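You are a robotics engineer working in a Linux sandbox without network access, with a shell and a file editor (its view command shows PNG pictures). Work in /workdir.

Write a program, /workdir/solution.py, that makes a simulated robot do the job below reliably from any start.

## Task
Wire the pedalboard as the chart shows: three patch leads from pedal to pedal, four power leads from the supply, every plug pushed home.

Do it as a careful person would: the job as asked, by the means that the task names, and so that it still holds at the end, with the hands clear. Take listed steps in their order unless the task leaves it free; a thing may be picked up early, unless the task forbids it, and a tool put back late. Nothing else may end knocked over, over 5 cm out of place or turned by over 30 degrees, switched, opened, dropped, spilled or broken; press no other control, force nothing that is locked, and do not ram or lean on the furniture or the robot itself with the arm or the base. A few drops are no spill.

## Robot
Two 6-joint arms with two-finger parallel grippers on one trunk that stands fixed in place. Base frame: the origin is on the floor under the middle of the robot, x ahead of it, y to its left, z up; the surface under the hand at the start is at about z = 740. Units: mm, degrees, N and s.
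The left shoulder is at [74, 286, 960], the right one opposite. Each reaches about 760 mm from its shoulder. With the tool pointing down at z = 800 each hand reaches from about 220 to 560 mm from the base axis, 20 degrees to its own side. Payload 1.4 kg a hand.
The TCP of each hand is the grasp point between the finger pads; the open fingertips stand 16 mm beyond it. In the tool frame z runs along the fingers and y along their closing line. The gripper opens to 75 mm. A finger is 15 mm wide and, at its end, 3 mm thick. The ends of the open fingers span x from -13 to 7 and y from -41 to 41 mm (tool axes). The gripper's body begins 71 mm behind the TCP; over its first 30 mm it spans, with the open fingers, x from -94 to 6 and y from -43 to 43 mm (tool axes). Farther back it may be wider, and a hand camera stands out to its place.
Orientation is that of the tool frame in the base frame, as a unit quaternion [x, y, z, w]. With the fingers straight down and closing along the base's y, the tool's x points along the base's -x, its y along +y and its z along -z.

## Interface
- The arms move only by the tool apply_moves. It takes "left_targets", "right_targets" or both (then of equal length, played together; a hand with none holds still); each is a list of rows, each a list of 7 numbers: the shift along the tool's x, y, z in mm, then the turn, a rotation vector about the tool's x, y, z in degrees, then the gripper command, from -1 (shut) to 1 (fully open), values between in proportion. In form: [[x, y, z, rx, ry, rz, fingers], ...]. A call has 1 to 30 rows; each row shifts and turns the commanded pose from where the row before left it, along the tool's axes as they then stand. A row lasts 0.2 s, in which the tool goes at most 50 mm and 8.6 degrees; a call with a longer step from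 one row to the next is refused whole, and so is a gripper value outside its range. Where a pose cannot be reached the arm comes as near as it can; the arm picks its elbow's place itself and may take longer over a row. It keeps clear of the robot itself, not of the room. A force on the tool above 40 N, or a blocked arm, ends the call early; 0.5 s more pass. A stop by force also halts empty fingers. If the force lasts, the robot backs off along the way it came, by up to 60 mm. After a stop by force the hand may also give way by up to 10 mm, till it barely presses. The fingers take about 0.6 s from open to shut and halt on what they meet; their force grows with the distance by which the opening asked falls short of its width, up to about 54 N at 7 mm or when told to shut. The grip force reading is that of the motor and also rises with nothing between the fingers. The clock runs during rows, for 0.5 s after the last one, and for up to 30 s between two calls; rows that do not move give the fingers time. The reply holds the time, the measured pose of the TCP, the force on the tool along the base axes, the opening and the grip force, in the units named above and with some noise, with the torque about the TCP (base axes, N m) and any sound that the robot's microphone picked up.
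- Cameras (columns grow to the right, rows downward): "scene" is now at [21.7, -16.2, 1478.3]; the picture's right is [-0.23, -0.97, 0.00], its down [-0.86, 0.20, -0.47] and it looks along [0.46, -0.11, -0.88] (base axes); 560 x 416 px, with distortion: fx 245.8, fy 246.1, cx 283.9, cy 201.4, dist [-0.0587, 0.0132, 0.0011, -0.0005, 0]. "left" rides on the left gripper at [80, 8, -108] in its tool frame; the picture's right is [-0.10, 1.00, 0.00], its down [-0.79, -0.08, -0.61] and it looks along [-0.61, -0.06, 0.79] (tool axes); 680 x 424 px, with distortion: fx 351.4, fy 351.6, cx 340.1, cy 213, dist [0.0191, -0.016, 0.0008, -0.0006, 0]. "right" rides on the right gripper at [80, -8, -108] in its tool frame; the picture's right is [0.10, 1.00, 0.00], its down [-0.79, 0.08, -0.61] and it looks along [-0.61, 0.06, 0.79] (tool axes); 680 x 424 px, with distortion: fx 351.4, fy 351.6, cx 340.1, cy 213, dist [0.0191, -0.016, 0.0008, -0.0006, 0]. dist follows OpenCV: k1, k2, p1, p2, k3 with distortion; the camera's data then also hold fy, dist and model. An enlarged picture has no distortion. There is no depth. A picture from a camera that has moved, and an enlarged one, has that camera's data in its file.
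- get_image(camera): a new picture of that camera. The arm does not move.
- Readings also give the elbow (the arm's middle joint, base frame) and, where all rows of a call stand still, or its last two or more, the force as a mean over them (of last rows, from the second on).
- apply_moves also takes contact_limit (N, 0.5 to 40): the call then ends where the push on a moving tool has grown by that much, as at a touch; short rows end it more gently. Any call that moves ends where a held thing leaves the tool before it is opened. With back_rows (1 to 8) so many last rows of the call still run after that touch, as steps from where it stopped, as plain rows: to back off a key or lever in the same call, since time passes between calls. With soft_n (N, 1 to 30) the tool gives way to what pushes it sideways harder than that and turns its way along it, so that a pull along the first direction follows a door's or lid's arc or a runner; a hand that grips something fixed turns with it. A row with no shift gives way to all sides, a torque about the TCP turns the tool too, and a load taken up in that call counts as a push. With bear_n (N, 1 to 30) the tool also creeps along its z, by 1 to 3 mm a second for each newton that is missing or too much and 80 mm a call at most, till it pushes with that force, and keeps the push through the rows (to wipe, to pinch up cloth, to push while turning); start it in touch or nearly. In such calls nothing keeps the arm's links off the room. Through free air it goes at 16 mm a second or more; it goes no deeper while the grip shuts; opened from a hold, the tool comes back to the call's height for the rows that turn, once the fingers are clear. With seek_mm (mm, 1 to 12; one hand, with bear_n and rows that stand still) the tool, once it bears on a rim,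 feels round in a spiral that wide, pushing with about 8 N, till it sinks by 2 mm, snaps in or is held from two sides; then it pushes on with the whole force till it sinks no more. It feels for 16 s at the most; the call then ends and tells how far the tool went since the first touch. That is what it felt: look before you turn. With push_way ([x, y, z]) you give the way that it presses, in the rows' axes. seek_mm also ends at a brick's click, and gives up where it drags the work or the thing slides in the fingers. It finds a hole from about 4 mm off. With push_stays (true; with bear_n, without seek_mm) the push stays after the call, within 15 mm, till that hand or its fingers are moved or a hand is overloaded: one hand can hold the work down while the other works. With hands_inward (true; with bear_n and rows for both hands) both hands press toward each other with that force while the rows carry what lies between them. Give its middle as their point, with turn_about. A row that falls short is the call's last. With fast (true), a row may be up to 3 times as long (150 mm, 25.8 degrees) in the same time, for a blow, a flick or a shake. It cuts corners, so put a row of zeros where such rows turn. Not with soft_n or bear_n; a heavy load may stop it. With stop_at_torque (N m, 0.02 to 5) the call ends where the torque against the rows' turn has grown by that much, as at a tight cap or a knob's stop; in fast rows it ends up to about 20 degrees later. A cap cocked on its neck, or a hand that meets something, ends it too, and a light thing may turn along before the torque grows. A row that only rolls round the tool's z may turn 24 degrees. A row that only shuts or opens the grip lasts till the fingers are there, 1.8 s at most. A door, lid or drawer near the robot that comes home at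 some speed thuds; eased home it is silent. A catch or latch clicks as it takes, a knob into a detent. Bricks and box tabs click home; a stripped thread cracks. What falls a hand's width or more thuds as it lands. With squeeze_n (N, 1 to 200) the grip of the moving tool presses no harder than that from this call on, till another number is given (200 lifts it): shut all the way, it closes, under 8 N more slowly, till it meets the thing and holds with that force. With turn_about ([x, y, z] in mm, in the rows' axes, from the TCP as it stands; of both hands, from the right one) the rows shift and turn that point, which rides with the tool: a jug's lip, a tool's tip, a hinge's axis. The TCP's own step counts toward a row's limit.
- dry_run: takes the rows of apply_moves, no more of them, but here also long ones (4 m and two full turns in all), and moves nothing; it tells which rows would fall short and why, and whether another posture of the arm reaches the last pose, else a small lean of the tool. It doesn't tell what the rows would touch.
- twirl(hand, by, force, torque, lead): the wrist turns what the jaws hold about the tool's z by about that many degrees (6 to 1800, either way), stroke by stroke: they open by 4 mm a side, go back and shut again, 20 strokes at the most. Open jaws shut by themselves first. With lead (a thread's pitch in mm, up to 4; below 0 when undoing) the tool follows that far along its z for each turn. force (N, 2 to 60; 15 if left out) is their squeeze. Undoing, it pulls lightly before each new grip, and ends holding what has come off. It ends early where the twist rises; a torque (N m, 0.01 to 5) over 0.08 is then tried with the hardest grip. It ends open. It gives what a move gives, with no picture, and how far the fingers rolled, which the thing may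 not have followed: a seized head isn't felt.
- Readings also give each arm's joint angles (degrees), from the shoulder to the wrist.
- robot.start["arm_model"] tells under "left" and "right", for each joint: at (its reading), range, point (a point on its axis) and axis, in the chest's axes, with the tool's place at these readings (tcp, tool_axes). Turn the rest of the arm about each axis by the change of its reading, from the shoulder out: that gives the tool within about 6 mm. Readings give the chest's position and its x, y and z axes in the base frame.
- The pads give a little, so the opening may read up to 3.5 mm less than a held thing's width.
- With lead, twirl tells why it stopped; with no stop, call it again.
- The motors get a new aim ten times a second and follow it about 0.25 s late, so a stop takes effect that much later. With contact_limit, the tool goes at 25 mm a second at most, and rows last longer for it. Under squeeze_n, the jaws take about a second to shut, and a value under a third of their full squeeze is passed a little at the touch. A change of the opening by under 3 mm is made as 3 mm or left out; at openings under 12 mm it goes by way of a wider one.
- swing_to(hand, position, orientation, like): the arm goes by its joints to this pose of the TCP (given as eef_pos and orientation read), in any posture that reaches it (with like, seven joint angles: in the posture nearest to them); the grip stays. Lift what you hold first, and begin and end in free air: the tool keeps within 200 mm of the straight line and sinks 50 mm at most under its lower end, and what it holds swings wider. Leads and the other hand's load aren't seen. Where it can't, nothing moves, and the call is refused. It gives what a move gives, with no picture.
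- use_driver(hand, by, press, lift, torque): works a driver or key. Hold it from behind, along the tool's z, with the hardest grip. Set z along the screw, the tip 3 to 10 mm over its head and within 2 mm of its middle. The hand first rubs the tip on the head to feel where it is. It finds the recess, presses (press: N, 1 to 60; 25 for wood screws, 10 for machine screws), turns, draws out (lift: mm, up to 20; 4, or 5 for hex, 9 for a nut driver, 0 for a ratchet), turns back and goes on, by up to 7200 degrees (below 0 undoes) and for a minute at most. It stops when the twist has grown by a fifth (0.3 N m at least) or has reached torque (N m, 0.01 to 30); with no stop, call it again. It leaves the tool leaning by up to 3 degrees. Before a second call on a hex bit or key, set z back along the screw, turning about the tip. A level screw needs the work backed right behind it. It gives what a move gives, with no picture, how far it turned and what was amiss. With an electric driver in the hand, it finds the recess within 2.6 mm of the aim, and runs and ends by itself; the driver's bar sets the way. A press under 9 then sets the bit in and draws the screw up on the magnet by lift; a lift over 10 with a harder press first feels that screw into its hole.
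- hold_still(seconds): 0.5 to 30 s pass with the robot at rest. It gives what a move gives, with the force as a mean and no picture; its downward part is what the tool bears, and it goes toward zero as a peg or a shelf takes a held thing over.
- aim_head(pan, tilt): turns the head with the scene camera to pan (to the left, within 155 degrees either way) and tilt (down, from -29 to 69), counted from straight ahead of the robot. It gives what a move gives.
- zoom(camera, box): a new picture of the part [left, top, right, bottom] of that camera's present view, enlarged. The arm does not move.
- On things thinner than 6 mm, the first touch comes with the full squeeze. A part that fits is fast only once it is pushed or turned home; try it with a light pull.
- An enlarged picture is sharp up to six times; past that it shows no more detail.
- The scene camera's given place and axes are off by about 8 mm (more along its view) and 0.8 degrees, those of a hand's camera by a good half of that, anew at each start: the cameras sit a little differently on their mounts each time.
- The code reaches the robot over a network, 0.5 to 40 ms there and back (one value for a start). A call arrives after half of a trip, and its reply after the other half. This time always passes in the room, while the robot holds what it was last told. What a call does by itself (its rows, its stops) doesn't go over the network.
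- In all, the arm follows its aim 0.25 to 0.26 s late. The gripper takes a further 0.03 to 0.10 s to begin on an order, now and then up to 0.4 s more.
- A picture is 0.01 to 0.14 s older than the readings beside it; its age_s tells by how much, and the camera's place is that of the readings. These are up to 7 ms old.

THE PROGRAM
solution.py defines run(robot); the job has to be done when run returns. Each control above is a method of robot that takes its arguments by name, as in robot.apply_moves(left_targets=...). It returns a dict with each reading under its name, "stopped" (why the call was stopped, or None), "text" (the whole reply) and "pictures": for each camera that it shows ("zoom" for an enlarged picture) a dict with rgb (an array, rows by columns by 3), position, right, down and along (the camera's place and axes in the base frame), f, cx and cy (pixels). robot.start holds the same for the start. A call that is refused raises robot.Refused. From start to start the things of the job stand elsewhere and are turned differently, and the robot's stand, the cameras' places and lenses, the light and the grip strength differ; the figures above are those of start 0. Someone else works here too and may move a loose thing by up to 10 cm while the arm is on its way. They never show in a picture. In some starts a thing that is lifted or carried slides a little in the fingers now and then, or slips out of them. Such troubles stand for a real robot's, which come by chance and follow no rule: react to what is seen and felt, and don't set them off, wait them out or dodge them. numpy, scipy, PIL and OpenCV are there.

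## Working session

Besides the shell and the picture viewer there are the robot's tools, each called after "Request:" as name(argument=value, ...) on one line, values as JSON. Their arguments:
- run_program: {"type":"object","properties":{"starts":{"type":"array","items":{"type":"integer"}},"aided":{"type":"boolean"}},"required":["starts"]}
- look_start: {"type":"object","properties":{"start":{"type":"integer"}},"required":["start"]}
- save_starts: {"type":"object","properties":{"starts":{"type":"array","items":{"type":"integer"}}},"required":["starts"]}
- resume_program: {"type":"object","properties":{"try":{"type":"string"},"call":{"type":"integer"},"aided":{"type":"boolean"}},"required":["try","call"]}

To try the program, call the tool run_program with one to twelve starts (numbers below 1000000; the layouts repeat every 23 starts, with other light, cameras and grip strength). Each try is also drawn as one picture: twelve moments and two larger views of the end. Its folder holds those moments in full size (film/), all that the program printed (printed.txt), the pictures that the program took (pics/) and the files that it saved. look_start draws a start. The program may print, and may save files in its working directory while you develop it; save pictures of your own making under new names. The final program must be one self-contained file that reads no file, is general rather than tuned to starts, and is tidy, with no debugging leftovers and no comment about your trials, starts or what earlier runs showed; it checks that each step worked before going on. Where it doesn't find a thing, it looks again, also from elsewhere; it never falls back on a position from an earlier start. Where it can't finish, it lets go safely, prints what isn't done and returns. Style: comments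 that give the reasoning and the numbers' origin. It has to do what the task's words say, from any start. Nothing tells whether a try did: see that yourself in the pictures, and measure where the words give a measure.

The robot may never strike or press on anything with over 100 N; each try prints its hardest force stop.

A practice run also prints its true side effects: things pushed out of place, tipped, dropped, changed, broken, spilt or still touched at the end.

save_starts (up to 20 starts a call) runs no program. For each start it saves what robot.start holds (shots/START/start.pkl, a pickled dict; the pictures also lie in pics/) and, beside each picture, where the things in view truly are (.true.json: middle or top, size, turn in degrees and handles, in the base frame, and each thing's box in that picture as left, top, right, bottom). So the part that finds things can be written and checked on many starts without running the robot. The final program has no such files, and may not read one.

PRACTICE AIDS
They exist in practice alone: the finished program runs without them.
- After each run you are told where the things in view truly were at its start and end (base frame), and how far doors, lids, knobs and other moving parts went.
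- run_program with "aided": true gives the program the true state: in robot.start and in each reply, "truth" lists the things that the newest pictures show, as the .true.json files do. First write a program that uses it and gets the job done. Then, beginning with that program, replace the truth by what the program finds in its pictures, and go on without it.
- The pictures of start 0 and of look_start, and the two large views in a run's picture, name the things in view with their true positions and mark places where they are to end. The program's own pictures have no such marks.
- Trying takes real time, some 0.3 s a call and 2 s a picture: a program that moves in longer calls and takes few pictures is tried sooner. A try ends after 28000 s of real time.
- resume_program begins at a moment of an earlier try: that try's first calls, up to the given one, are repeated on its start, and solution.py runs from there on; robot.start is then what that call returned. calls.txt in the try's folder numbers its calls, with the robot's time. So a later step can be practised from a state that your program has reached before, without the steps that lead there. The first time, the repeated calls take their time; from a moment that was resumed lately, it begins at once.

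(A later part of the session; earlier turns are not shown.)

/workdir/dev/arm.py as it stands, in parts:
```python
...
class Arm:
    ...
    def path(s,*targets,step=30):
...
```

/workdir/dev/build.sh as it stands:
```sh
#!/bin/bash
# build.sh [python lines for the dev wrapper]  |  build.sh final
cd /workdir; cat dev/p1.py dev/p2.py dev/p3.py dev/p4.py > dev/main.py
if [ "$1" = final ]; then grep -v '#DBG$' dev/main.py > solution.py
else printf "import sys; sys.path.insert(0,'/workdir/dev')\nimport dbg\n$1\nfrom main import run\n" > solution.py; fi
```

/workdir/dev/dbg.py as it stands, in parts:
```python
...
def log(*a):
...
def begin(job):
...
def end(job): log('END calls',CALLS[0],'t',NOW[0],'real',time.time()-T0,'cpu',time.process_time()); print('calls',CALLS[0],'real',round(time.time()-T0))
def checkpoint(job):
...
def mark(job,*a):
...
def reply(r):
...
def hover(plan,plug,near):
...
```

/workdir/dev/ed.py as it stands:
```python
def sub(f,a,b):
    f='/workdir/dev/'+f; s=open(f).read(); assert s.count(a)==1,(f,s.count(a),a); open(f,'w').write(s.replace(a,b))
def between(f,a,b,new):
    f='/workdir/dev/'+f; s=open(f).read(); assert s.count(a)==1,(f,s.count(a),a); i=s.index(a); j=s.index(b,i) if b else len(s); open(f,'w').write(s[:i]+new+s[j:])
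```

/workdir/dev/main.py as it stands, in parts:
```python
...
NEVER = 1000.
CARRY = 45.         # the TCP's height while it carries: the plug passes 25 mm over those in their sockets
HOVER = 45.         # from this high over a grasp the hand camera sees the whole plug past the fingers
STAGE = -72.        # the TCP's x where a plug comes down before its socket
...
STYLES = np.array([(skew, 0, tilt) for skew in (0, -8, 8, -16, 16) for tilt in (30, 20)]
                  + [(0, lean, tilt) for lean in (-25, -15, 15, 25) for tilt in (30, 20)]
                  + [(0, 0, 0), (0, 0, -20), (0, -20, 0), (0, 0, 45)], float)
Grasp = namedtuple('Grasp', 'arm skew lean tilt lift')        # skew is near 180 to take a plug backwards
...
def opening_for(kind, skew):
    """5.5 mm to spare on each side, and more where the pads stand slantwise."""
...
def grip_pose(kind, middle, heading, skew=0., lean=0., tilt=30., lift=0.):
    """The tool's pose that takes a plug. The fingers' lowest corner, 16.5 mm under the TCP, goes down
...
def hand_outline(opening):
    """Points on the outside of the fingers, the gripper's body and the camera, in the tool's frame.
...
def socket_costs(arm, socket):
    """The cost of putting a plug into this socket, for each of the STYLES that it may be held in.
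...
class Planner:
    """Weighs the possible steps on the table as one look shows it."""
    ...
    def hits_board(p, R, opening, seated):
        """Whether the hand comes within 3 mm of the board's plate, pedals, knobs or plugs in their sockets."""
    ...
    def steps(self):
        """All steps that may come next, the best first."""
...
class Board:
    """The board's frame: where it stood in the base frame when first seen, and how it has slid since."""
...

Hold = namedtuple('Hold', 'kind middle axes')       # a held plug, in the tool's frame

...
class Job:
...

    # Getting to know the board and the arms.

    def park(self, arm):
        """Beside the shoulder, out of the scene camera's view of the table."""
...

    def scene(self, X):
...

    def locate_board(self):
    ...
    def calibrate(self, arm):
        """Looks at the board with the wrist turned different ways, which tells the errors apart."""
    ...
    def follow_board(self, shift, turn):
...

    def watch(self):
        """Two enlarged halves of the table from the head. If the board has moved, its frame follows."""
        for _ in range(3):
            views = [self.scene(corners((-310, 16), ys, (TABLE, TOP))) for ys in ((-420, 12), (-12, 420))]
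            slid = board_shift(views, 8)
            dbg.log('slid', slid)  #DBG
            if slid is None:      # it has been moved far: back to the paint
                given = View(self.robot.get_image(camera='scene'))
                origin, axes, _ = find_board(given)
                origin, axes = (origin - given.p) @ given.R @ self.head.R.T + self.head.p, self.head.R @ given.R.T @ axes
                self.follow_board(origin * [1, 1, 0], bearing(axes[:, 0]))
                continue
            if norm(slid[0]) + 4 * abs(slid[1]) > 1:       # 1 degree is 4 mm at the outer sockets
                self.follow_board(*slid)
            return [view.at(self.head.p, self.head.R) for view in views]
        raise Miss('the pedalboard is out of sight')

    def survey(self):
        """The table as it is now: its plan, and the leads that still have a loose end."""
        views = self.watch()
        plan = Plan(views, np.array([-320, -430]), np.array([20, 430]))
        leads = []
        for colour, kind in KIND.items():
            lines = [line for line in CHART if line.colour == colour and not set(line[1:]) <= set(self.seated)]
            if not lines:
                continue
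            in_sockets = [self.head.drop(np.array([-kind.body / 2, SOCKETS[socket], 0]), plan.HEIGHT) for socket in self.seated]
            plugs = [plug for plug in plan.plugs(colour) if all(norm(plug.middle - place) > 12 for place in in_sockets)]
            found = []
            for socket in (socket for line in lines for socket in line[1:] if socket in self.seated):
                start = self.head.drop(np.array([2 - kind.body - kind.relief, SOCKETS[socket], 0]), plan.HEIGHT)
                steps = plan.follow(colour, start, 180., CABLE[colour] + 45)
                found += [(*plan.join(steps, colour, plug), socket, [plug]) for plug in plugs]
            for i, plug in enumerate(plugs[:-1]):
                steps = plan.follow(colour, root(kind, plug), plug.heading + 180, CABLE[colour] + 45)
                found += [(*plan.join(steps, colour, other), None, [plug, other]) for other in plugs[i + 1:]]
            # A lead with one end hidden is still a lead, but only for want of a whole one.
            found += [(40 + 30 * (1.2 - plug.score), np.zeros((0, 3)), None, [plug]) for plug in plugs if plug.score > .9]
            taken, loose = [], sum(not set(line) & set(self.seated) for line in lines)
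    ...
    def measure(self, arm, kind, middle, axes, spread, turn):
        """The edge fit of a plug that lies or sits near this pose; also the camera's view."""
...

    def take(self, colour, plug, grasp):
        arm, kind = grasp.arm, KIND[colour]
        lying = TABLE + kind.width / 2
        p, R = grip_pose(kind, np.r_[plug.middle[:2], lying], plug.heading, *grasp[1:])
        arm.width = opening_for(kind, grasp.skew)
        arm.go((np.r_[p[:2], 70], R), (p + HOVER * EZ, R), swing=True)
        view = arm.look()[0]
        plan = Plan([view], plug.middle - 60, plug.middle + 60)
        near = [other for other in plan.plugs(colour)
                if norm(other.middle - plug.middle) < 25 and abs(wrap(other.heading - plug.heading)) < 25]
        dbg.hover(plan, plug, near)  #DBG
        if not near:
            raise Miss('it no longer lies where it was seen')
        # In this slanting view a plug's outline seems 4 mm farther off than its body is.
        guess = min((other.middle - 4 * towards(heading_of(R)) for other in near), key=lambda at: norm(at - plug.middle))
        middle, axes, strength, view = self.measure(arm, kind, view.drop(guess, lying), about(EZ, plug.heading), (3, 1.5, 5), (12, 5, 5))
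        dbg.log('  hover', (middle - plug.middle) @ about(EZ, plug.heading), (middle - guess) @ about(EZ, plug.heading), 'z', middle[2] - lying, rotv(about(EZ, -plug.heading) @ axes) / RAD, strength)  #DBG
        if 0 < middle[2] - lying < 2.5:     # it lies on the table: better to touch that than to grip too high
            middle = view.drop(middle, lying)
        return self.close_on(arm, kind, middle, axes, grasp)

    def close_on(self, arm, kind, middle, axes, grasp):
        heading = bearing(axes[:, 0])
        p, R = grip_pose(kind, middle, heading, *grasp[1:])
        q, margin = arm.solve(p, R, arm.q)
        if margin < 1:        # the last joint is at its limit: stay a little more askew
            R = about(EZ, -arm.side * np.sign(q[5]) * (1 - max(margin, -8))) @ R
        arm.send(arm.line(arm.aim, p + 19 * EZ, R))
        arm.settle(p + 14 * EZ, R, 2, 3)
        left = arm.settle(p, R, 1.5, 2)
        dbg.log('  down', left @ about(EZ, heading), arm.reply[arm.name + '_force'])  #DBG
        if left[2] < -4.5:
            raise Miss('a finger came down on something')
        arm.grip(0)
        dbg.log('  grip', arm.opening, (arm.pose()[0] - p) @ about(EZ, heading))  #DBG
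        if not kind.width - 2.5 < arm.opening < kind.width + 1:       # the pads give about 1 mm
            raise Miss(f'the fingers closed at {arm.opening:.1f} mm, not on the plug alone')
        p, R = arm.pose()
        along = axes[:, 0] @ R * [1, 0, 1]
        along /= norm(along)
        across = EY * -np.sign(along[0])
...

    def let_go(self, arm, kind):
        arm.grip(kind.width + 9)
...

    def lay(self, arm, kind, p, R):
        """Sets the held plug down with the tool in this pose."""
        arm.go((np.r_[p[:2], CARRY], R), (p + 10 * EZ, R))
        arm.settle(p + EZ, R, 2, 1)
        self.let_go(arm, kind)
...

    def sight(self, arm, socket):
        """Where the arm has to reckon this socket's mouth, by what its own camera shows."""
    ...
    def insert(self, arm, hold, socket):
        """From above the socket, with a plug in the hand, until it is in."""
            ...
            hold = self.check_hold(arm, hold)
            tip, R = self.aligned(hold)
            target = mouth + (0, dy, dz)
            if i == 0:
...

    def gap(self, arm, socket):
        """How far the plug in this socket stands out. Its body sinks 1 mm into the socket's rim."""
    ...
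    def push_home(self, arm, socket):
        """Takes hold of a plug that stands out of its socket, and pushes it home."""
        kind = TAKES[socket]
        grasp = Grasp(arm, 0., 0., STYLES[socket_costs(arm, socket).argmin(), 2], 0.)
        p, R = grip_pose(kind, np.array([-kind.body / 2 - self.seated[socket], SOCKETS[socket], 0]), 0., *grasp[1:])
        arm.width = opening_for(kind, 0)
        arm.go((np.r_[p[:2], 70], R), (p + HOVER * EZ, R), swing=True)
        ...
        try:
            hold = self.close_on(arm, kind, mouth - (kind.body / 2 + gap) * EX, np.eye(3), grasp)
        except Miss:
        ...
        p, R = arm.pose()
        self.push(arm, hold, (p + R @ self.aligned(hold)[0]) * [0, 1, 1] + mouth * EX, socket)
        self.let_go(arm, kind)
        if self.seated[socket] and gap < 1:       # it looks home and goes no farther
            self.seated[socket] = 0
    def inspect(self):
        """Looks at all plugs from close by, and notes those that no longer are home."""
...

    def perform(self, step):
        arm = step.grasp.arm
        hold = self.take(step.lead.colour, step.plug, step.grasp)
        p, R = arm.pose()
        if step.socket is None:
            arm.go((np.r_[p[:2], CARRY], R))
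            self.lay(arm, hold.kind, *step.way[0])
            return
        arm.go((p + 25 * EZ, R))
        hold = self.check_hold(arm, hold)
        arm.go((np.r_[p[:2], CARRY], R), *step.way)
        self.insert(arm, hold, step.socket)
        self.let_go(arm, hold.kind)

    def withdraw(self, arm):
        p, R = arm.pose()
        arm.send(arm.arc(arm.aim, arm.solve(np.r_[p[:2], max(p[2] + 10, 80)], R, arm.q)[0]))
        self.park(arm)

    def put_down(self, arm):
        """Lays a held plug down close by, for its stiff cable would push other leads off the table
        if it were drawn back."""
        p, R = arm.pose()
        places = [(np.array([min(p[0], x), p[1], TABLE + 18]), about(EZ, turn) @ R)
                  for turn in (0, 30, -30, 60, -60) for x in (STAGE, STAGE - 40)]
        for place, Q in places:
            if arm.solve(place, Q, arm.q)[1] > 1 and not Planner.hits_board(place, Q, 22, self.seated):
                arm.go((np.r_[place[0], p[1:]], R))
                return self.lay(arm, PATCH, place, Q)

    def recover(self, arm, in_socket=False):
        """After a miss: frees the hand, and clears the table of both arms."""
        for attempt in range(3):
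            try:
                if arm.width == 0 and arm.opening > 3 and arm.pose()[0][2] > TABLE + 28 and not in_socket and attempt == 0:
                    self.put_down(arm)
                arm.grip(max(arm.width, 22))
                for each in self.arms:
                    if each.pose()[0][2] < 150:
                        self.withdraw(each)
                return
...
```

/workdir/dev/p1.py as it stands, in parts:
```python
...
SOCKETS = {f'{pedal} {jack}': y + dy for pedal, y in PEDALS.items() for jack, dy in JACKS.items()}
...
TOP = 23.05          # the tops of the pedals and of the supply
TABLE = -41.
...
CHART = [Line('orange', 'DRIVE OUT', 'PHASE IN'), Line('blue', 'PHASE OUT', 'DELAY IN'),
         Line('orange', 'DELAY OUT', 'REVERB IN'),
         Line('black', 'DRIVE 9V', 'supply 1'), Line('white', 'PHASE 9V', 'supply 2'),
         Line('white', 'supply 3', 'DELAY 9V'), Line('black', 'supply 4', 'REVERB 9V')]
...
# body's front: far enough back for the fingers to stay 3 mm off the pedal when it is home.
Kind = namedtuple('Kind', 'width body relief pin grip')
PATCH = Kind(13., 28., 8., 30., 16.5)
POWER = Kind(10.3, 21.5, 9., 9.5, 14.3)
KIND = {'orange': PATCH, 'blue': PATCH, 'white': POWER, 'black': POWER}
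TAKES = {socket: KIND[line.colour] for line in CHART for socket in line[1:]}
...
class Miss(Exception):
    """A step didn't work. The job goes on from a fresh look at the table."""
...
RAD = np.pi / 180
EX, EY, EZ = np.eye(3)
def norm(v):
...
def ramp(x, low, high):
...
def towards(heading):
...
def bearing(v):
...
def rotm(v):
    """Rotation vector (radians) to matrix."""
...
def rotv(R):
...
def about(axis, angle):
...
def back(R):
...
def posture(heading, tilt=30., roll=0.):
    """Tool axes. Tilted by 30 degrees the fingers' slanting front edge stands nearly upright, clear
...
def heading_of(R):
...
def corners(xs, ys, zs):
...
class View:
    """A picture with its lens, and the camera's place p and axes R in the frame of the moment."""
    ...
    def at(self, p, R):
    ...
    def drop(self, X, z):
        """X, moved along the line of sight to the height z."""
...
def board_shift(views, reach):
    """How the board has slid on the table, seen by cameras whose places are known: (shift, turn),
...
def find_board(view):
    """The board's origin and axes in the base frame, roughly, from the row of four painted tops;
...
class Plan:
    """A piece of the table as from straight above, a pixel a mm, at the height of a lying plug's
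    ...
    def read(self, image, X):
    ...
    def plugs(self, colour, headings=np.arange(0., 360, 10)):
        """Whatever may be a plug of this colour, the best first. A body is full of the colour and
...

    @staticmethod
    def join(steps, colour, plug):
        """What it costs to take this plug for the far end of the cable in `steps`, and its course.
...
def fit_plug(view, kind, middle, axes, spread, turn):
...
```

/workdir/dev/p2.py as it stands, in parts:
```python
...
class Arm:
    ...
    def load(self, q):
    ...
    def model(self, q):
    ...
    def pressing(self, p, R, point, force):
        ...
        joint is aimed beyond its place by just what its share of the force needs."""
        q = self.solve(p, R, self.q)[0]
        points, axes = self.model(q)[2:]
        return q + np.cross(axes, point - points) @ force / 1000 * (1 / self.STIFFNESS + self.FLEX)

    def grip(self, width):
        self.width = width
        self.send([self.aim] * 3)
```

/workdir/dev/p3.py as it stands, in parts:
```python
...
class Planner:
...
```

```bash
cd /workdir/dev && cat > /tmp/e1.py <<'EOF'
import sys; sys.path.insert(0,'/workdir/dev')
from ed import *
sub('p1.py',"""Kind = namedtuple('Kind', 'width body relief pin grip')
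PATCH = Kind(13., 28., 8., 30., 16.5)
POWER = Kind(10.3, 21.5, 9., 9.5, 14.3)
""","""# Between the pads, which hide a little of it, it seems `held` wide.
Kind = namedtuple('Kind', 'width body relief pin grip held')
PATCH = Kind(13., 28., 8., 30., 16.5, 13.)
POWER = Kind(10.3, 21.5, 9., 9.5, 14.3, 10.)
""")
sub('p2.py',"""        q = self.solve(p, R, self.q)[0]
        points, axes = self.model(q)[2:]
        return q + np.cross(axes, point - points) @ force / 1000 * (1 / self.STIFFNESS + self.FLEX)
""","""        q = self.solve(p, R, self.q)[0]
        return q + self.give(q, point, force)

    def give(self, q, point, force):
        points, axes = self.model(q)[2:]
        return np.cross(axes, point - points) @ force / 1000 * (1 / self.STIFFNESS + self.FLEX)
""")
between('p4.py',"Hold = namedtuple(","    # Getting to know",'''class Hold(namedtuple('Hold', 'kind middle axes')):
    """A held plug, in the tool's frame."""

    def aligned(self):
        """The pin's tip in the tool's frame, and the tool's axes that point the pin into the board."""
        along = self.axes[:, 0]
        return self.middle + along * (self.kind.body / 2 + self.kind.pin), rotm(np.cross(posture(0.) @ along, EX)) @ posture(0.)


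def body_corners(kind, middle, axes, spare):
    l, w = kind.body / 2 + spare, kind.width / 2 + spare / 2
    return middle + corners((-l, l), (-w, w), (-w, w)) @ axes.T


class Push:
    """A held plug at its socket's mouth, and the pushes that take it in. They are level, since a side
    force jams the pin. Each eases off again, for the robot takes a lasting one for a blocked arm."""
    DOWN = np.array([-.3, 0, -1])       # the way the other hand presses: down, and a little against the push

    def __init__(self, arm, hold, mouth):
        self.arm, self.kind, self.mouth = arm, hold.kind, mouth
        self.tip, self.R = hold.aligned()
        self.lag, self.snaps, self.bracing = arm.aim - arm.q, arm.snaps, None

    def depth(self):
        p, R = self.arm.pose(pushing=True)
        return (p + R @ self.tip - self.mouth)[0]

    def snapped(self):
        return self.arm.snaps > self.snaps

    def press(self, ahead, *forces):
        """Aims so far ahead of where the pin is, and with these forces in turn. Gives the way made."""
        arm, before, others = self.arm, self.depth(), None
        p = self.mouth + (before + ahead) * EX - self.R @ self.tip
        if self.bracing:
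            *pose, most = self.bracing
            others = [arm.other.pressing(*pose, np.clip(force - 2, 0, most) * self.DOWN) for force in forces]
        try:
            arm.send([self.lag + arm.pressing(p, self.R, self.mouth, force * EX) for force in forces], others)
        except Miss as why:       # the robot has stopped the push, which leaves the plug where it is
            print(f'pushing: {why}')
        p, Q = arm.pose(pushing=True)  #DBG
        dbg.log('    F', max(forces), p + Q @ self.tip - self.mouth, rotv(Q @ self.R.T) / RAD, *([arm.other.pose(True)[0] - self.bracing[0]] if self.bracing else []))  #DBG
        return self.depth() - before

    def enter(self):
        """Light pushes; whether the pin has found the hole. A patch plug slides in by 11 mm freely. A
        power plug stalls at 3.5 mm, which is within the error of its measured place, but then gives
        way by some 1.5 mm under 7.5 N, as it does not on the rim."""
        for _ in range(5):
            if self.press(5, 1.5, 1.5) < 2.5:
                break
        gain = self.press(5, 4.5, 4.5) + self.press(5, 7.5, 7.5, 7.5, 3)
        return self.snapped() or (self.depth() > 8 if self.kind is PATCH else self.depth() + 2 * gain > 3.5) or self.holds()

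    def holds(self):
        """A pull of about 2 N; whether the pin stays in. If not, it ends clear of the mouth."""
        before = self.depth()
        self.press(-14, 0, 0, 0)
        return self.depth() > before - 5

    def brace(self):
        """Sets the other hand's fingertips on the supply's bare top, as near this socket as leaves both
        hands room. Of the poses that it can reach it takes the one in which its wrist gives least."""
        helper, y = self.arm.other, self.mouth[1]
        point = np.array([30, np.clip(y + 190 * helper.side, -48, 48), TOP])
        inward, tilt, lean = corners(np.arange(0, 51, 10), np.arange(5, 56, 10), np.arange(0, 41, 10)).T
        R = posture(-helper.side * inward, tilt, -helper.side * lean)
        p = point - R @ [5, 0, 16]
        over = p + [0, 30 * helper.side, 50]
        q, margin = helper.solve(p, R)
        margin = np.minimum(margin, helper.solve(over, R, q)[1])
        hand = p[:, None] + hand_outline(0) @ back(R)
        apart = np.where(hand[..., 2] > 55, helper.side * (hand[..., 1] - y), NEVER).min(1)     # the pushing hand takes 43
        give = np.abs(helper.give(q, point, self.DOWN)).max(1)
        cost = (give + 2 * ramp(q[:, 2], 45, 15) + ramp(margin, 15, 3) + ramp(apart, 80, 58)
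                + NEVER * ((margin < 3) | (apart < 58) | hits_board(p + 5 * EZ, R, 0, ())))
        i = cost.argmin()
        dbg.log('  brace', point[1], inward[i], tilt[i], lean[i], 'give', give[i], 'apart', apart[i], 'q', q[i], cost[i])  #DBG
        if cost[i] < NEVER:
            helper.width = 0
            helper.go((over[i], R[i]), (p[i] + 8 * EZ, R[i]), swing=True)
            self.bracing = p[i], R[i], point, min(20 / give[i], 25)     # past 20 degrees a joint counts as blocked

    def drive(self):
        """Harder and harder until the plug snaps home; whether it has.

        Left to itself the board slides from 19 N on in its middle and from 13 N at its ends, where
        it turns about the far end; the plugs take 12 to 25 N. So the other hand holds the board
        down. It can't if this arm has reached across to its side."""
        y, force = self.mouth[1], 8.5
        if not self.snapped() and self.arm.side * y > 0:
            self.brace()
        most = 33 if self.bracing else np.interp(abs(y), (0, 140, 280), (15, 12, 9))
        for _ in range(14):
            # A plug that seems 5 mm past home has slid in the fingers, or the board has.
            if self.snapped() or self.depth() > self.kind.pin + 5 or force > most:
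                break
            if self.press(5, force - 4, force, force, force, force - 5, 3) < 2.5:
                force += np.clip(most - force, .1, 3.5)
        if self.snapped():
            self.press(3, *[.6 * force] * 2, 3)
        self.press(0, 1.5, 0, 0)
        dbg.log('  pushed', y, self.snapped(), force, self.depth())  #DBG
        return self.snapped()


class Job:
    def __init__(self, robot):
        self.robot, self.board = robot, Board()
        self.arms = left, right = [Arm(robot, self.board, name) for name in ('left', 'right')]
        left.other, right.other = right, left
        self.seated = {}      # socket: how far its plug still stands out; 0 is home
        self.misses = []      # (arm, place) of the plugs with which a step failed
        self.head = None      # the scene camera's whole view, in the board's frame

''')
between('p4.py',"    def watch(self):","        leads = []",'''    def watch(self):
        """Two enlarged halves of the table from the head. If the board has moved, its frame follows."""
        for attempt in range(4):
            views = [self.scene(corners((-310, 16), ys, (TABLE, TOP))) for ys in ((-420, 12), (-12, 420))]
            slid = board_shift(views, 8)
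            dbg.log('slid', slid)  #DBG
            if slid:
                if norm(slid[0]) + 4 * abs(slid[1]) > 1:       # 1 degree is 4 mm at the outer sockets
                    self.follow_board(*slid)
                return [view.at(self.head.p, self.head.R) for view in views]
            if attempt:       # it has been moved far: back to the paint
                given = View(self.robot.get_image(camera='scene'))
                origin, axes, _ = find_board(given)
                origin, axes = (origin - given.p) @ given.R @ self.head.R.T + self.head.p, self.head.R @ given.R.T @ axes
                self.follow_board(origin * [1, 1, 0], bearing(axes[:, 0]))
            slid = board_shift([self.scene(corners((-40, 160), (-330, 330), (TABLE, 30)))], 28)
            if slid:
                self.follow_board(*slid)
        raise Miss('the pedalboard is out of sight')

    def outlooks(self):
        """Views of the table: twice from the head and, should those not do, from each hand."""
        yield self.watch()
        yield self.watch()
        for y, heading in ((140, 0), (60, 40), (230, -40)):
            for arm in self.arms:
                pose = np.array([-130, y * arm.side, 150.]), posture(heading * arm.side, -20.)
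                if arm.solve(*pose)[1] > 3:
                    arm.width = 75
                    arm.go(pose, swing=True)
                    view = arm.look()[0]
                    self.park(arm)
                    yield [view]

    def survey(self, views):
        """The table as these views show it: its plan, and the leads that still have a loose end."""
        plan, eye = Plan(views, np.array([-320, -430]), np.array([20, 430])), views[0]
''')
sub('p4.py',"in_sockets = [self.head.drop(","in_sockets = [eye.drop(")
sub('p4.py',"start = self.head.drop(np.array([2","start = eye.drop(np.array([2")
between('p4.py',"    def take(self, colour, plug, grasp):","    def let_go(",'''    def take(self, colour, plug, grasp):
        arm, kind = grasp.arm, KIND[colour]
        lying = TABLE + kind.width / 2
        guess, axes = np.r_[plug.middle[:2], lying], about(EZ, plug.heading)
        p, R = grip_pose(kind, guess, plug.heading, *grasp.style)
        arm.width = opening_for(kind, grasp.style.skew)
        arm.go((np.r_[p[:2], 70], R), (p + (HOVER + 14 * grasp.aside.any()) * EZ, R), swing=True)
        view = arm.look()[0]
        plan = Plan([view], plug.middle - 60, plug.middle + 60)
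        near = [other for other in plan.plugs(colour, plug.heading + np.arange(-20., 21, 10)) if norm(other.middle - plug.middle) < 25]
        dbg.hover(plan, plug, near)  #DBG
        if near:      # in this slanting view a plug's outline seems 4 mm farther off than its body is
            guess = view.drop(min((other.middle - 4 * towards(heading_of(R)) for other in near), key=lambda at: norm(at - plug.middle)), lying)
        elif plan.read(cv2.blur(plan.masks[colour], (11, 11)), plug.middle) < .3:      # not just partly hidden
            raise Miss('it no longer lies where it was seen')
        middle, turned, strength, view = self.measure(arm, kind, guess, axes, (3, 1.5, 5), (12, 5, 5))
        dbg.log('  hover', (middle - plug.middle) @ axes, (middle - guess) @ axes, 'z', middle[2] - lying, rotv(axes.T @ turned) / RAD, strength)  #DBG
        if strength < 1.3 or norm(view.drop(middle, lying) - guess) > 6:      # weak edges, or those of something else
            middle, turned = guess, axes
        if middle[2] - lying < 2.5:       # it lies on the table: better to touch that than to grip too high
            middle = view.drop(middle, min(middle[2], lying))
        return self.close_on(grasp, kind, middle, turned)

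    def close_on(self, grasp, kind, middle, axes):
        arm, heading = grasp.arm, bearing(axes[:, 0])
        p, R = grip_pose(kind, middle, heading, *grasp.style)
        q, margin = arm.solve(p, R, arm.q)
        if margin < 1:        # the last joint is at its limit: stay a little more askew
            R = about(EZ, -arm.side * np.sign(q[5]) * (1 - max(margin, -8))) @ R
        detour = [(p + grasp.aside + height * EZ, R) for height in (HOVER + 14, 19) if grasp.aside.any()]
        arm.send(arm.route(*detour, (p + 19 * EZ, R)))
        arm.settle(p + 14 * EZ, R, 2, 3)
        left = arm.settle(p, R, 1.5, 2)
        dbg.log('  down', left @ about(EZ, heading), arm.reply[arm.name + '_force'])  #DBG
        if left[2] < -4.5:
            raise Miss('a finger came down on something')
        arm.grip(0)
        dbg.log('  grip', arm.opening, (arm.pose()[0] - p) @ about(EZ, heading))  #DBG
        if not kind.width - 2.5 < arm.opening < kind.width + 1:       # the pads give about 1 mm
            raise Miss(f'the fingers closed at {arm.opening:.1f} mm, not on the plug alone')
        p, R = arm.pose()
        along = axes[:, 0] @ R * [1, 0, 1]
        along /= norm(along)
        across = EY * -np.sign(along[0])
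        return Hold(kind, (middle - p) @ R * [1, 0, 1], np.array([along, across, np.cross(along, across)]).T)

    def check_hold(self, arm, hold):
        """Measures the plug between the fingers; their flat pads leave it free only in their plane."""
        kind = hold.kind
        if arm.opening < kind.width - 2.5:
            raise Miss('the plug has slipped out')
        view = arm.in_tool(arm.zoom(body_corners(*hold, 7)))
        middle, axes, strength = fit_plug(view, kind._replace(width=kind.held), *hold[1:], (2, .7, 2), (1.5, 4, .7))
        dbg.log('  hold', (middle - hold.middle) @ hold.axes, rotv(hold.axes.T @ axes) / RAD, strength, 'at', middle @ posture(0.).T, arm.opening)  #DBG
        # Its distance, told by its size alone, is no surer than what was known before.
        return Hold(kind, view.p + (middle - view.p) * (1 + norm(hold.middle - view.p) / norm(middle - view.p)) / 2, axes)

''')
sub('p4.py',"""        arm.go((np.r_[p[:2], CARRY], R), (p + 10 * EZ, R))
""","""        arm.carry((np.r_[p[:2], CARRY], R), (p + 10 * EZ, R))
""")
between('p4.py',"    @staticmethod\n    def aligned(hold):","    def sight(","")
between('p4.py',"            tip, R = self.aligned(hold)\n            target","    def gap(",'''            tip, R = hold.aligned()
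            target = mouth + (0, dy, dz)
            if i == 0:
                arm.go((target + (-16, 0, 18) - R @ tip, R), (target - 9 * EX - R @ tip, R))
            arm.settle(target - 5.5 * EX - R @ tip, R, 1.5, 3)
            for depth in (-4, -2.5, -1):      # small steps, in which no joint has to turn back
                arm.nudge(target + depth * EX - R @ tip, R)
                dbg.log('     step', depth, arm.pose()[0] + arm.pose()[1] @ tip - target)  #DBG
            dbg.mark(self, arm, hold, target, socket)  #DBG
            push = Push(arm, hold, target)
            if push.enter() and self.seat(push, socket):
                return
            arm.go((target - 8 * EX - R @ tip, R))
        raise Miss(f'the pin did not find {socket}')

    def seat(self, push, socket):
        """Drives the plug in as far as it goes, and notes how far that is. False if it isn't in at all."""
        self.seated[socket] = 3
        if push.drive():
            self.seated[socket] = 0
        elif (depth := push.depth()) > 6 or push.holds():
            self.seated[socket] = np.clip(push.kind.pin - depth, 3, push.kind.pin - 3)
            push.press(0, 0, 0)
        else:
            del self.seated[socket]
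        if push.bracing:
            self.withdraw(push.arm.other)
        return socket in self.seated

''')
sub('p4.py',"""        grasp = Grasp(arm, 0., 0., STYLES[socket_costs(arm, socket).argmin(), 2], 0.)
        p, R = grip_pose(kind, np.array([-kind.body / 2 - self.seated[socket], SOCKETS[socket], 0]), 0., *grasp[1:])
""","""        grasp = Grasp(arm, Style(0., 0., STYLES[socket_costs(arm, socket).argmin(), 2], 0.), np.zeros(3))
        p, R = grip_pose(kind, np.array([-kind.body / 2 - self.seated[socket], SOCKETS[socket], 0]), 0., *grasp.style)
""")
sub('p4.py',"self.close_on(arm, kind, mouth - (kind.body / 2 + gap) * EX, np.eye(3), grasp)","self.close_on(grasp, kind, mouth - (kind.body / 2 + gap) * EX, np.eye(3))")
sub('p4.py',"""        self.push(arm, hold, (p + R @ self.aligned(hold)[0]) * [0, 1, 1] + mouth * EX, socket)
        self.let_go(arm, kind)
""","""        if not self.seat(Push(arm, hold, (p + R @ hold.aligned()[0]) * [0, 1, 1] + mouth * EX), socket):
            self.insert(arm, hold, socket)
        self.let_go(arm, kind)
""")
between('p4.py',"    def perform(self, step):",None,'''    def perform(self, step):
        arm = step.grasp.arm
        hold = self.take(step.lead.colour, step.plug, step.grasp)
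        p, R = arm.pose()
        if step.grasp.aside.any():
            arm.carry((p + 7 * EZ, R), (p + step.grasp.aside + 7 * EZ, R))
        p = p + step.grasp.aside
        if step.socket is None:
            arm.carry((np.r_[p[:2], CARRY], R))
            self.lay(arm, hold.kind, *step.way[0])
            return
        arm.carry((p + 25 * EZ, R))
        hold = self.check_hold(arm, hold)
        arm.carry((np.r_[p[:2], CARRY], R), *step.way)
        self.insert(arm, hold, step.socket)
        self.let_go(arm, hold.kind)

    def withdraw(self, arm):
        p, R = arm.pose()
        arm.send(arm.arc(arm.aim, arm.solve(np.r_[p[:2], max(p[2] + 10, 80)], R, arm.q)[0]))
        self.park(arm)

    def put_down(self, arm, planner, step):
        """Lays a held plug down. One whose lead is half in goes back to where it lay. Any other stays
        close by, for its stiff cable would push other leads off the table if it were drawn back."""
        kind, (p, R) = KIND[step.lead.colour], arm.pose()
        if p[0] > STAGE and p[2] < CARRY - 10:
            arm.go((p - 8 * EX, R), (np.r_[STAGE, p[1], CARRY], R))
            p, R = arm.pose()
        if step.lead.socket:
            lying = np.r_[step.plug.middle[:2], TABLE + kind.width / 2] + step.grasp.aside
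            return self.lay(arm, kind, *grip_pose(kind, lying, step.plug.heading, *step.grasp.style))
        dx, dy, turn = corners(np.arange(0, -121, -20), np.arange(-60, 61, 30), (0, -30, 30, -60, 60)).T
        places, Q = np.c_[min(p[0], STAGE) + dx, p[1] + dy, 0 * dx + TABLE + 18], about(EZ, turn) @ R
        blocked = (arm.solve(places, Q, arm.q)[1] < 1) | hits_board(places, Q, 22, self.seated)
        i = np.argmin(np.hypot(dx, dy) / 40 + np.abs(turn) / 30 + 6 * planner.under_arch(places, heading_of(Q)) + NEVER * blocked)
        self.lay(arm, kind, places[i], Q[i])

    def clear(self):
        """Opens the fingers, and takes both arms off the table."""
        for arm in self.arms:
            for _ in range(3):
                try:
                    if arm.pose()[0][2] < 150 or arm.width == 0:
                        arm.grip(max(arm.width, 22))
                        self.withdraw(arm)
                    break
                except Miss as why:
                    print(f'{arm.name} arm: {why}')

    def next_plug(self):
        """Looks the table over, and takes the best step that it finds."""
        for views in self.outlooks():
            planner = Planner(self.arms, views[0], *self.survey(views), self.seated, self.misses)
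            if steps := planner.steps():
                break
        else:
            return False
        step, arm = steps[0], steps[0].grasp.arm
        dbg.step(self, steps)  #DBG
        try:
            self.perform(step)
            self.park(arm)
        except Miss:
            self.misses.append((arm, step.plug.middle))
            if arm.width == 0 and arm.opening > 3 and arm.pose()[0][2] > TABLE + 28 and step.socket not in self.seated:
                self.put_down(arm, planner, step)
            raise
        return True

    def wire(self):
        for arm in self.arms:
            self.park(arm)
        self.locate_board()
        for arm in self.arms:
            self.calibrate(arm)
        self.work()

    def work(self):
        pushes, inspected = [], False
        for _ in range(60):
            dbg.checkpoint(self)  #DBG
            socket = next((socket for socket, gap in self.seated.items() if gap and pushes.count(socket) < 3), None)
            try:
                if socket:
                    pushes.append(socket)
                    arm = min(self.arms, key=lambda arm: socket_costs(arm, socket).min() - np.sign(arm.side * SOCKETS[socket]) * 5)
                    self.watch()
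                    self.push_home(arm, socket)
                    self.park(arm)
                elif len(self.seated) < len(TAKES):
                    inspected = False
                    if not self.next_plug():
                        print('No loose plug can be taken.')
                        return
                elif not inspected:
                    self.inspect()
                    inspected = True
                else:
                    return
            except Miss as why:
                print(f'Once more, for {why}')
                dbg.log('MISS', why)  #DBG
                self.clear()


def run(robot):
    job = Job(robot)
    job = dbg.begin(job)  #DBG
    try:
        job.wire()
    except (Miss, robot.Refused) as why:
        print(f'Stopped: {why}')
        job.clear()
    open_sockets = [socket for line in CHART for socket in line[1:] if job.seated.get(socket) != 0]
    print('Not done: ' + ', '.join(open_sockets) if open_sockets else 'All seven leads are in.')
    dbg.end(job)  #DBG
''')
EOF
python /tmp/e1.py
cat > x7.py <<'EOF'
import numpy as np, pickle, dbg, cv2
from main import *
import main
def run(robot):
    job,arm,hold,target,socket=dbg.load(robot,main.MK)
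    L,R=job.arms; L.other,R.other=R,L
    hold=Hold(KIND['orange'] if hold.kind[0]>12 else POWER,*hold[1:])
    push=Push(arm,hold,target)
    print('enter',push.enter(),push.depth())
    print('drive',push.drive(),push.depth(), push.bracing and push.bracing[3])
    def slid():
        return board_shift([job.scene(corners((-40, 160), (-330, 330), (TABLE, 30)))], 15)
    print(slid())
    for force in (18,21,24,27,30,33):
        push.press(5, force - 4, force, force, force, force - 5, 3); s=slid(); print(force,push.depth(),s)
        if s is None or norm(s[0])>10: break
    push.press(0,1.5,0,0)
    job.withdraw(arm.other); job.let_go(arm,hold.kind); job.park(arm)
EOF
./build.sh "import main; main.MK='/workdir/runs/036_start0/mk122.pkl'\nfrom x7 import run as r2\nimport main; main.run=r2"; cat ../solution.py; python -c "
import sys; sys.path.insert(0,'/workdir/dev')
import main,pickle
j=pickle.load(open('/workdir/runs/036_start0/mk122.pkl','rb')); print(j[1], j[2][1:])"
```

```text
import sys; sys.path.insert(0,'/workdir/dev')
import dbg
import main; main.MK='/workdir/runs/036_start0/mk122.pkl'
from x7 import run as r2
import main; main.run=r2
from main import runTraceback (most recent call last):
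  File "<string>", line 4, in <module>
    j=pickle.load(open('/workdir/runs/036_start0/mk122.pkl','rb')); print(j[1], j[2][1:])
TypeError: Kind.__new__() missing 1 required positional argument: 'held'
```

```bash
cd /workdir/dev && sed -i 's/^import main$/import main\nKind.__new__.__defaults__=(0,)/' x7.py && python -c "
import sys; sys.path.insert(0,'/workdir/dev')
import x7,main,pickle,glob
for f in sorted(glob.glob('/workdir/runs/036_start[01]/mk*.pkl')):
  j=pickle.load(open(f,'rb')); print(f[14:],j[1], j[2][0].name, j[2][3], end=' | ')"
```

```text
036_start0/mk048.pkl 48 left DRIVE OUT | 036_start0/mk088.pkl 88 left PHASE IN | 036_start0/mk122.pkl 122 right REVERB IN | 036_start0/mk261.pkl 261 right DELAY OUT | 036_start0/mk385.pkl 385 right DELAY IN | 036_start0/mk424.pkl 424 right PHASE OUT | 036_start0/mk459.pkl 459 right REVERB 9V | 036_start0/mk522.pkl 522 right supply 4 | 036_start0/mk557.pkl 557 right supply 2 | 036_start0/mk589.pkl 589 right PHASE 9V | 036_start1/mk049.pkl 49 left DRIVE OUT | 036_start1/mk138.pkl 138 left PHASE IN | 036_start1/mk183.pkl 183 right REVERB IN | 036_start1/mk269.pkl 269 right DELAY OUT | 036_start1/mk307.pkl 307 right DELAY IN | 036_start1/mk345.pkl 345 right PHASE OUT | 036_start1/mk380.pkl 380 right REVERB 9V | 036_start1/mk513.pkl 513 left supply 4 | 036_start1/mk547.pkl 547 left DRIVE 9V | 036_start1/mk681.pkl 681 right supply 1 | 036_start1/mk736.pkl 736 right DELAY 9V | 036_start1/mk748.pkl 748 right DELAY 9V | 036_start1/mk760.pkl 760 right DELAY 9V | 036_start1/mk772.pkl 772 right DELAY 9V | 036_start1/mk785.pkl 785 right DELAY 9V | 036_start1/mk797.pkl 797 right DELAY 9V | 036_start1/mk895.pkl 895 right supply 3 | 036_start1/mk906.pkl 906 right supply 3 | 036_start1/mk918.pkl 918 right supply 3 | 036_start1/mk930.pkl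 930 right supply 3 | 036_start1/mk943.pkl 943 right supply 3 | 036_start1/mk955.pkl 955 right supply 3 | 036_start1/mk967.pkl 967 right supply 3 | 036_start1/mk979.pkl 979 right supply 3 | 
```

Request:
resume_program(try="036_start0", call=122)

```text
start 0: the program ran to its end; ended at 250 s after 40 calls; force stops 1, the hardest at 40 N; side effects: none; picture: runs/039_start0/film.png
truly, at the start (base frame, mm): orange patch lead middle [298.0, 83.0, 743.0]; orange patch plug middle [319.0, 184.0, 746.0], turned -54.0 degrees; orange patch plug middle [281.0, -19.0, 747.0], turned 136.0 degrees; orange patch lead middle [313.0, -253.0, 743.0]; orange patch plug middle [321.0, -151.0, 746.0], turned -164.0 degrees; orange patch plug middle [305.0, -356.0, 746.0], turned -164.0 degrees; blue patch lead middle [276.0, 11.0, 743.0]; blue patch plug middle [274.0, 193.0, 746.0], turned 168.0 degrees; blue patch plug middle [278.0, -166.0, 746.0], turned -165.0 degrees; black power lead middle [356.0, 87.0, 742.0]; black power plug middle [372.0, 238.0, 745.0], turned -176.0 degrees; black power plug middle [340.0, -64.0, 745.0], turned -176.0 degrees; white power lead middle [441.0, -301.0, 742.0]; white power plug middle [442.0, -192.0, 745.0], turned -167.0 degrees; white power plug middle [440.0, -410.0, 745.0], turned -169.0 degrees; white power lead middle [459.0, 19.0, 742.0]
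truly, at the end (base frame, mm): orange patch lead middle [440.0, 74.0, 775.0]; orange patch plug middle [502.0, 95.0, 781.0], turned 79.0 degrees; orange patch plug middle [507.0, 51.0, 781.0], turned -88.0 degrees; orange patch lead middle [437.0, -321.0, 764.0]; orange patch plug middle [340.0, -293.0, 747.0], turned 11.0 degrees; orange patch plug middle [538.0, -327.0, 781.0], turned 74.0 degrees; blue patch lead middle [275.0, 11.0, 743.0]; blue patch plug middle [274.0, 193.0, 746.0], turned -180.0 degrees; blue patch plug middle [278.0, -166.0, 746.0], turned -179.0 degrees; black power lead middle [356.0, 87.0, 742.0]; black power plug middle [372.0, 238.0, 745.0], turned -176.0 degrees; black power plug middle [340.0, -64.0, 745.0], turned -176.0 degrees; white power lead middle [441.0, -301.0, 742.0]; white power plug middle [442.0, -192.0, 745.0], turned -167.0 degrees; white power plug middle [440.0, -410.0, 745.0], turned -169.0 degrees; white power lead middle [459.0, 19.0, 742.0]
enter True 16.20233902211696
pushing: stopped in row 8 (right hand): the arm was blocked; the commanded pose is now the measured one
drive True 30.82520742849932 18.285132415844487
(array([0.2, 0.1, 0. ]), 0.0647650169219968)
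18 31.981232846215256 (array([0.4, 0.1, 0. ]), 0.07470406223696986)
21 32.001416119110075 (array([0.4, 0.1, 0. ]), 0.09076035696013489)
pushing: stopped in row 7 (right hand): the arm was blocked; the commanded pose is now the measured one
24 36.40661991221893 (array([ 2.7, -0.4,  0. ]), 0.5826724467117544)
pushing: stopped in row 9 (right hand): the arm was blocked; the commanded pose is now the measured one
27 42.623270435099094 (array([ 6.2, -1.1,  0. ]), 1.2569871732746376)
pushing: stopped in row 8 (right hand): the force on the tool passed its limit at 40 N (the readings are from after the stop); the commanded pose is now the measured one
30 51.3716818048675 (array([10.9, -1.9,  0. ]), 2.1552200271599116)
```

```bash
cd /workdir/runs && cat 039_start0/log.txt | cut -c1-220
```

```text
    F 1.50 [4.0 -1.1 0.2] [-0.1 -0.4 -0.3]
    F 1.50 [10.5 -1.5 -0.0] [-0.2 -0.3 -0.3]
    F 1.50 [11.7 -1.6 -0.6] [-0.0 0.7 -0.3]
    F 4.50 [13.4 -0.9 -0.6] [-0.1 0.7 -0.2]
    F 7.50 [16.2 -1.1 -0.3] [-0.1 0.3 -0.2]
  brace -21.69 40.00 45.00 40.00 give 1.09 apart 202.45 q [30.8 70.6 50.2 11.7 56.9 30.8] 1.09
    F 8.50 [19.8 -1.5 -0.5] [-0.1 0.5 -0.2] [-0.1 0.5 4.1]
    F 8.50 [19.8 -1.0 -0.6] [0.0 0.9 -0.2] [-2.7 -3.0 2.9]
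    F 12.00 [19.9 -1.1 -0.7] [-0.3 1.7 -0.4] [-4.5 -2.4 3.3]
    F 15.50 [20.2 -1.2 -1.1] [-0.4 1.5 -0.3] [-7.4 -3.5 2.8]
    F 19.00 [20.9 -1.1 -0.8] [-0.4 1.3 -0.3] [-9.2 -1.1 3.1]
  ! (stops so far: 1 stopped in row 8 (right hand): the arm was blocked; the commanded pose is now the measured one)
    F 22.50 [28.2 -1.9 -0.3] [-0.4 -0.4 -0.0] [-20.8 -8.0 5.6]
  ! (heard: snap)
    F 22.50 [30.9 -1.3 -0.5] [-0.0 0.6 -0.0] [-13.4 -6.4 2.4]
    F 13.50 [31.0 -1.1 -0.6] [-0.0 0.6 -0.1] [-8.2 -3.1 3.0]
    F 1.50 [30.8 -1.6 -0.4] [-0.3 0.7 -0.4] [-1.8 -2.3 4.1]
  pushed -211.69 True 22.50 30.83
    F 18 [32.0 -0.6 -0.8] [-0.1 0.7 -0.1] [-9.2 -1.7 3.0]
    F 21 [32.0 -0.6 -1.0] [-0.0 1.3 0.0] [-6.3 -3.4 4.0]
  ! (stops so far: 2 stopped in row 7 (right hand): the arm was blocked; the commanded pose is now the measured one)
    F 24 [36.4 -0.8 -0.2] [-0.3 0.1 0.4] [-20.0 -7.0 3.5]
  ! (stops so far: 3 stopped in row 9 (right hand): the arm was blocked; the commanded pose is now the measured one)
    F 27 [42.6 -2.0 0.8] [-0.6 -0.5 0.4] [-45.0 0.4 -16.5]
  ! (stops so far: 4, the hardest at 40 N stopped in row 8 (right hand): the force on the tool passed its limit at 40 N (the readings are from after the stop); the commanded pose is now the measured one)
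    F 30 [51.4 -2.8 1.2] [-1.1 -1.3 1.2] [-50.8 3.6 -25.1]
    F 1.50 [51.3 -2.5 -0.3] [-0.9 0.0 1.1] [-41.7 0.3 -18.6]
```

```bash
cd /workdir/dev && python - <<'EOF'
from ed import *
sub('p4.py',"DOWN = np.array([-.3, 0, -1])","DOWN = np.array([-.2, 0, -1])")
sub('p4.py',"point = np.array([30, np.clip","point = np.array([45, np.clip")
sub('p4.py',"cost = (give + 2 * ramp","cost = (give + lean / 40 + 2 * ramp")
sub('p4.py',"self.mouth, force * EX) for force in forces], others)","self.mouth, force * EX + self.side * (force > 5)) for force in forces], others)")
sub('p4.py',"        self.tip, self.R = hold.aligned()\n","        self.tip, self.R = hold.aligned()\n        self.side = 0\n")
EOF
cat > x7.py <<'EOF'
import numpy as np, pickle, dbg, cv2
from main import *
import main
Kind.__new__.__defaults__=(0,)
def run(robot):
    job,arm,hold,target,socket=dbg.load(robot,main.MK)
    L,R=job.arms; L.other,R.other=R,L
    hold=Hold(KIND['orange'] if hold.kind[0]>12 else POWER,*hold[1:])
    push=Push(arm,hold,target)
    print('enter',push.enter(),push.depth())
    push.brace()
    for force in (13,16,19,22):
        for side in ((0,0,0),(0,0,2.5),(0,0,-2.5),(0,2.5,0),(0,-2.5,0)):
            push.side=np.array(side); dbg.log(side)
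            push.press(5, force - 4, force, force, force, force - 5, 3)
            if push.snapped(): break
        if push.snapped(): break
    push.side=0
    def slid():
        return board_shift([job.scene(corners((-40, 160), (-330, 330), (TABLE, 30)))], 15)
    print(slid())
    for force in (22,24,26):
        push.press(5, force - 4, force, force, force, force - 5, 3); s=slid(); print(force,push.depth(),s)
        if s is None or norm(s[0])>10: break
    push.press(0,1.5,0,0)
    job.withdraw(arm.other); job.let_go(arm,hold.kind); job.park(arm)
EOF
./build.sh "import main; main.MK='/workdir/runs/036_start0/mk122.pkl'\nfrom x7 import run as r2\nimport main; main.run=r2"
```

```text
(no output)
```

Request:
resume_program(try="036_start0", call=122)

```text
start 0: the program ran to its end; ended at 254 s after 38 calls; force stops 0; side effects: none; picture: runs/040_start0/film.png
truly, at the start (base frame, mm): orange patch lead middle [298.0, 83.0, 743.0]; orange patch plug middle [319.0, 184.0, 746.0], turned -54.0 degrees; orange patch plug middle [281.0, -19.0, 747.0], turned 136.0 degrees; orange patch lead middle [313.0, -253.0, 743.0]; orange patch plug middle [321.0, -151.0, 746.0], turned -164.0 degrees; orange patch plug middle [305.0, -356.0, 746.0], turned -164.0 degrees; blue patch lead middle [276.0, 11.0, 743.0]; blue patch plug middle [274.0, 193.0, 746.0], turned 168.0 degrees; blue patch plug middle [278.0, -166.0, 746.0], turned -165.0 degrees; black power lead middle [356.0, 87.0, 742.0]; black power plug middle [372.0, 238.0, 745.0], turned -176.0 degrees; black power plug middle [340.0, -64.0, 745.0], turned -176.0 degrees; white power lead middle [441.0, -301.0, 742.0]; white power plug middle [442.0, -192.0, 745.0], turned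 -167.0 degrees; white power plug middle [440.0, -410.0, 745.0], turned -169.0 degrees; white power lead middle [459.0, 19.0, 742.0]
truly, at the end (base frame, mm): orange patch lead middle [438.0, 76.0, 775.0]; orange patch plug middle [501.0, 96.0, 781.0], turned 78.0 degrees; orange patch plug middle [505.0, 52.0, 781.0], turned -89.0 degrees; orange patch lead middle [428.0, -319.0, 764.0]; orange patch plug middle [332.0, -288.0, 747.0], turned 13.0 degrees; orange patch plug middle [529.0, -327.0, 781.0], turned 41.0 degrees; blue patch lead middle [275.0, 11.0, 743.0]; blue patch plug middle [274.0, 193.0, 746.0], turned -180.0 degrees; blue patch plug middle [278.0, -166.0, 746.0], turned -179.0 degrees; black power lead middle [356.0, 87.0, 742.0]; black power plug middle [372.0, 238.0, 745.0], turned -176.0 degrees; black power plug middle [340.0, -64.0, 745.0], turned -176.0 degrees; white power lead middle [441.0, -301.0, 742.0]; white power plug middle [442.0, -192.0, 745.0], turned -167.0 degrees; white power plug middle [440.0, -410.0, 745.0], turned -169.0 degrees; white power lead middle [459.0, 19.0, 742.0]
enter True 13.325147103599043
(array([0.1, 0.1, 0. ]), 0.005771402545459311)
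pushing: stopped in row 8 (right hand): the arm was blocked; the commanded pose is now the measured one
22 31.33588558967506 (array([0. , 0.2, 0. ]), -0.0008339268904198907)
pushing: stopped in row 9 (right hand): the arm was blocked; the commanded pose is now the measured one
24 34.98997762147486 (array([ 2. , -0.3,  0. ]), 0.4394271737698171)
pushing: stopped in row 8 (right hand): the arm was blocked; the commanded pose is now the measured one
26 41.364002961283916 (array([ 5.5, -1.1,  0. ]), 1.1606156299744463)
```

```bash
cd /workdir/runs && cat 040_start0/log.txt | cut -c1-150
```

```text
    F 1.50 [4.2 -1.1 0.2] [-0.2 -0.3 -0.2]
    F 1.50 [10.9 -1.5 -0.1] [-0.1 -0.2 -0.2]
    F 1.50 [11.7 -1.6 -0.6] [-0.1 0.9 -0.3]
    F 4.50 [12.7 -1.0 -0.4] [-0.2 0.8 -0.3]
    F 7.50 [13.3 -1.0 -0.6] [-0.2 0.7 -0.3]
  brace -21.69 10.00 55.00 0.00 give 1.05 apart 150.50 q [46.5 70.7 44.5 19.6 120.6 29.9] 1.08
(0 0 0)
    F 13 [19.3 -1.3 -0.2] [-0.2 -0.0 -0.2] [3.3 4.4 2.9]
(0 0 2.50)
    F 13 [20.7 -1.4 -0.7] [-0.0 0.8 -0.2] [2.1 4.5 2.5]
(0 0 -2.50)
    F 13 [21.0 -1.3 -0.4] [-0.1 1.3 -0.3] [0.7 2.6 2.2]
(0 2.50 0)
    F 13 [20.8 -1.2 -0.4] [-0.1 1.4 -0.3] [-2.7 -2.4 2.9]
(0 -2.50 0)
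    F 13 [21.0 -1.3 -0.7] [-0.2 1.2 -0.2] [-3.4 -1.9 2.5]
(0 0 0)
    F 16 [21.3 -1.7 -0.9] [-0.3 1.2 -0.2] [-1.5 -2.8 2.8]
(0 0 2.50)
    F 16 [22.7 -1.7 -0.9] [-0.3 1.4 -0.2] [-2.4 -2.0 2.1]
(0 0 -2.50)
    F 16 [23.7 -1.8 -1.0] [-0.2 1.5 -0.2] [-1.6 -4.4 1.7]
(0 2.50 0)
    F 16 [26.6 -1.5 -1.2] [-0.1 1.5 -0.3] [-3.1 -2.2 2.5]
(0 -2.50 0)
    F 16 [26.7 -1.8 -0.9] [-0.3 1.3 -0.1] [-2.0 -3.4 2.2]
(0 0 0)
    F 19 [29.6 -1.5 -0.8] [-0.3 0.9 -0.1] [-0.4 -2.5 2.6]
(0 0 2.50)
  ! (heard: snap)
    F 19 [31.5 -1.6 -0.5] [-0.3 0.6 -0.1] [-5.9 -3.9 2.8]
  ! (stops so far: 1 stopped in row 8 (right hand): the arm was blocked; the commanded pose is now the measured one)
    F 22 [31.3 -2.0 -0.7] [-0.5 1.3 -0.1] [-15.8 -10.1 3.6]
  ! (stops so far: 2 stopped in row 9 (right hand): the arm was blocked; the commanded pose is now the measured one)
    F 24 [35.0 -2.2 -0.1] [-0.6 0.2 0.1] [-14.7 -11.9 3.6]
  ! (stops so far: 3 stopped in row 8 (right hand): the arm was blocked; the commanded pose is now the measured one)
    F 26 [41.4 -1.1 1.0] [-0.5 -0.8 0.8] [-15.8 -10.9 3.5]
    F 1.50 [41.4 -1.7 0.6] [-0.5 -0.3 0.6] [-3.0 -1.6 4.1]
```

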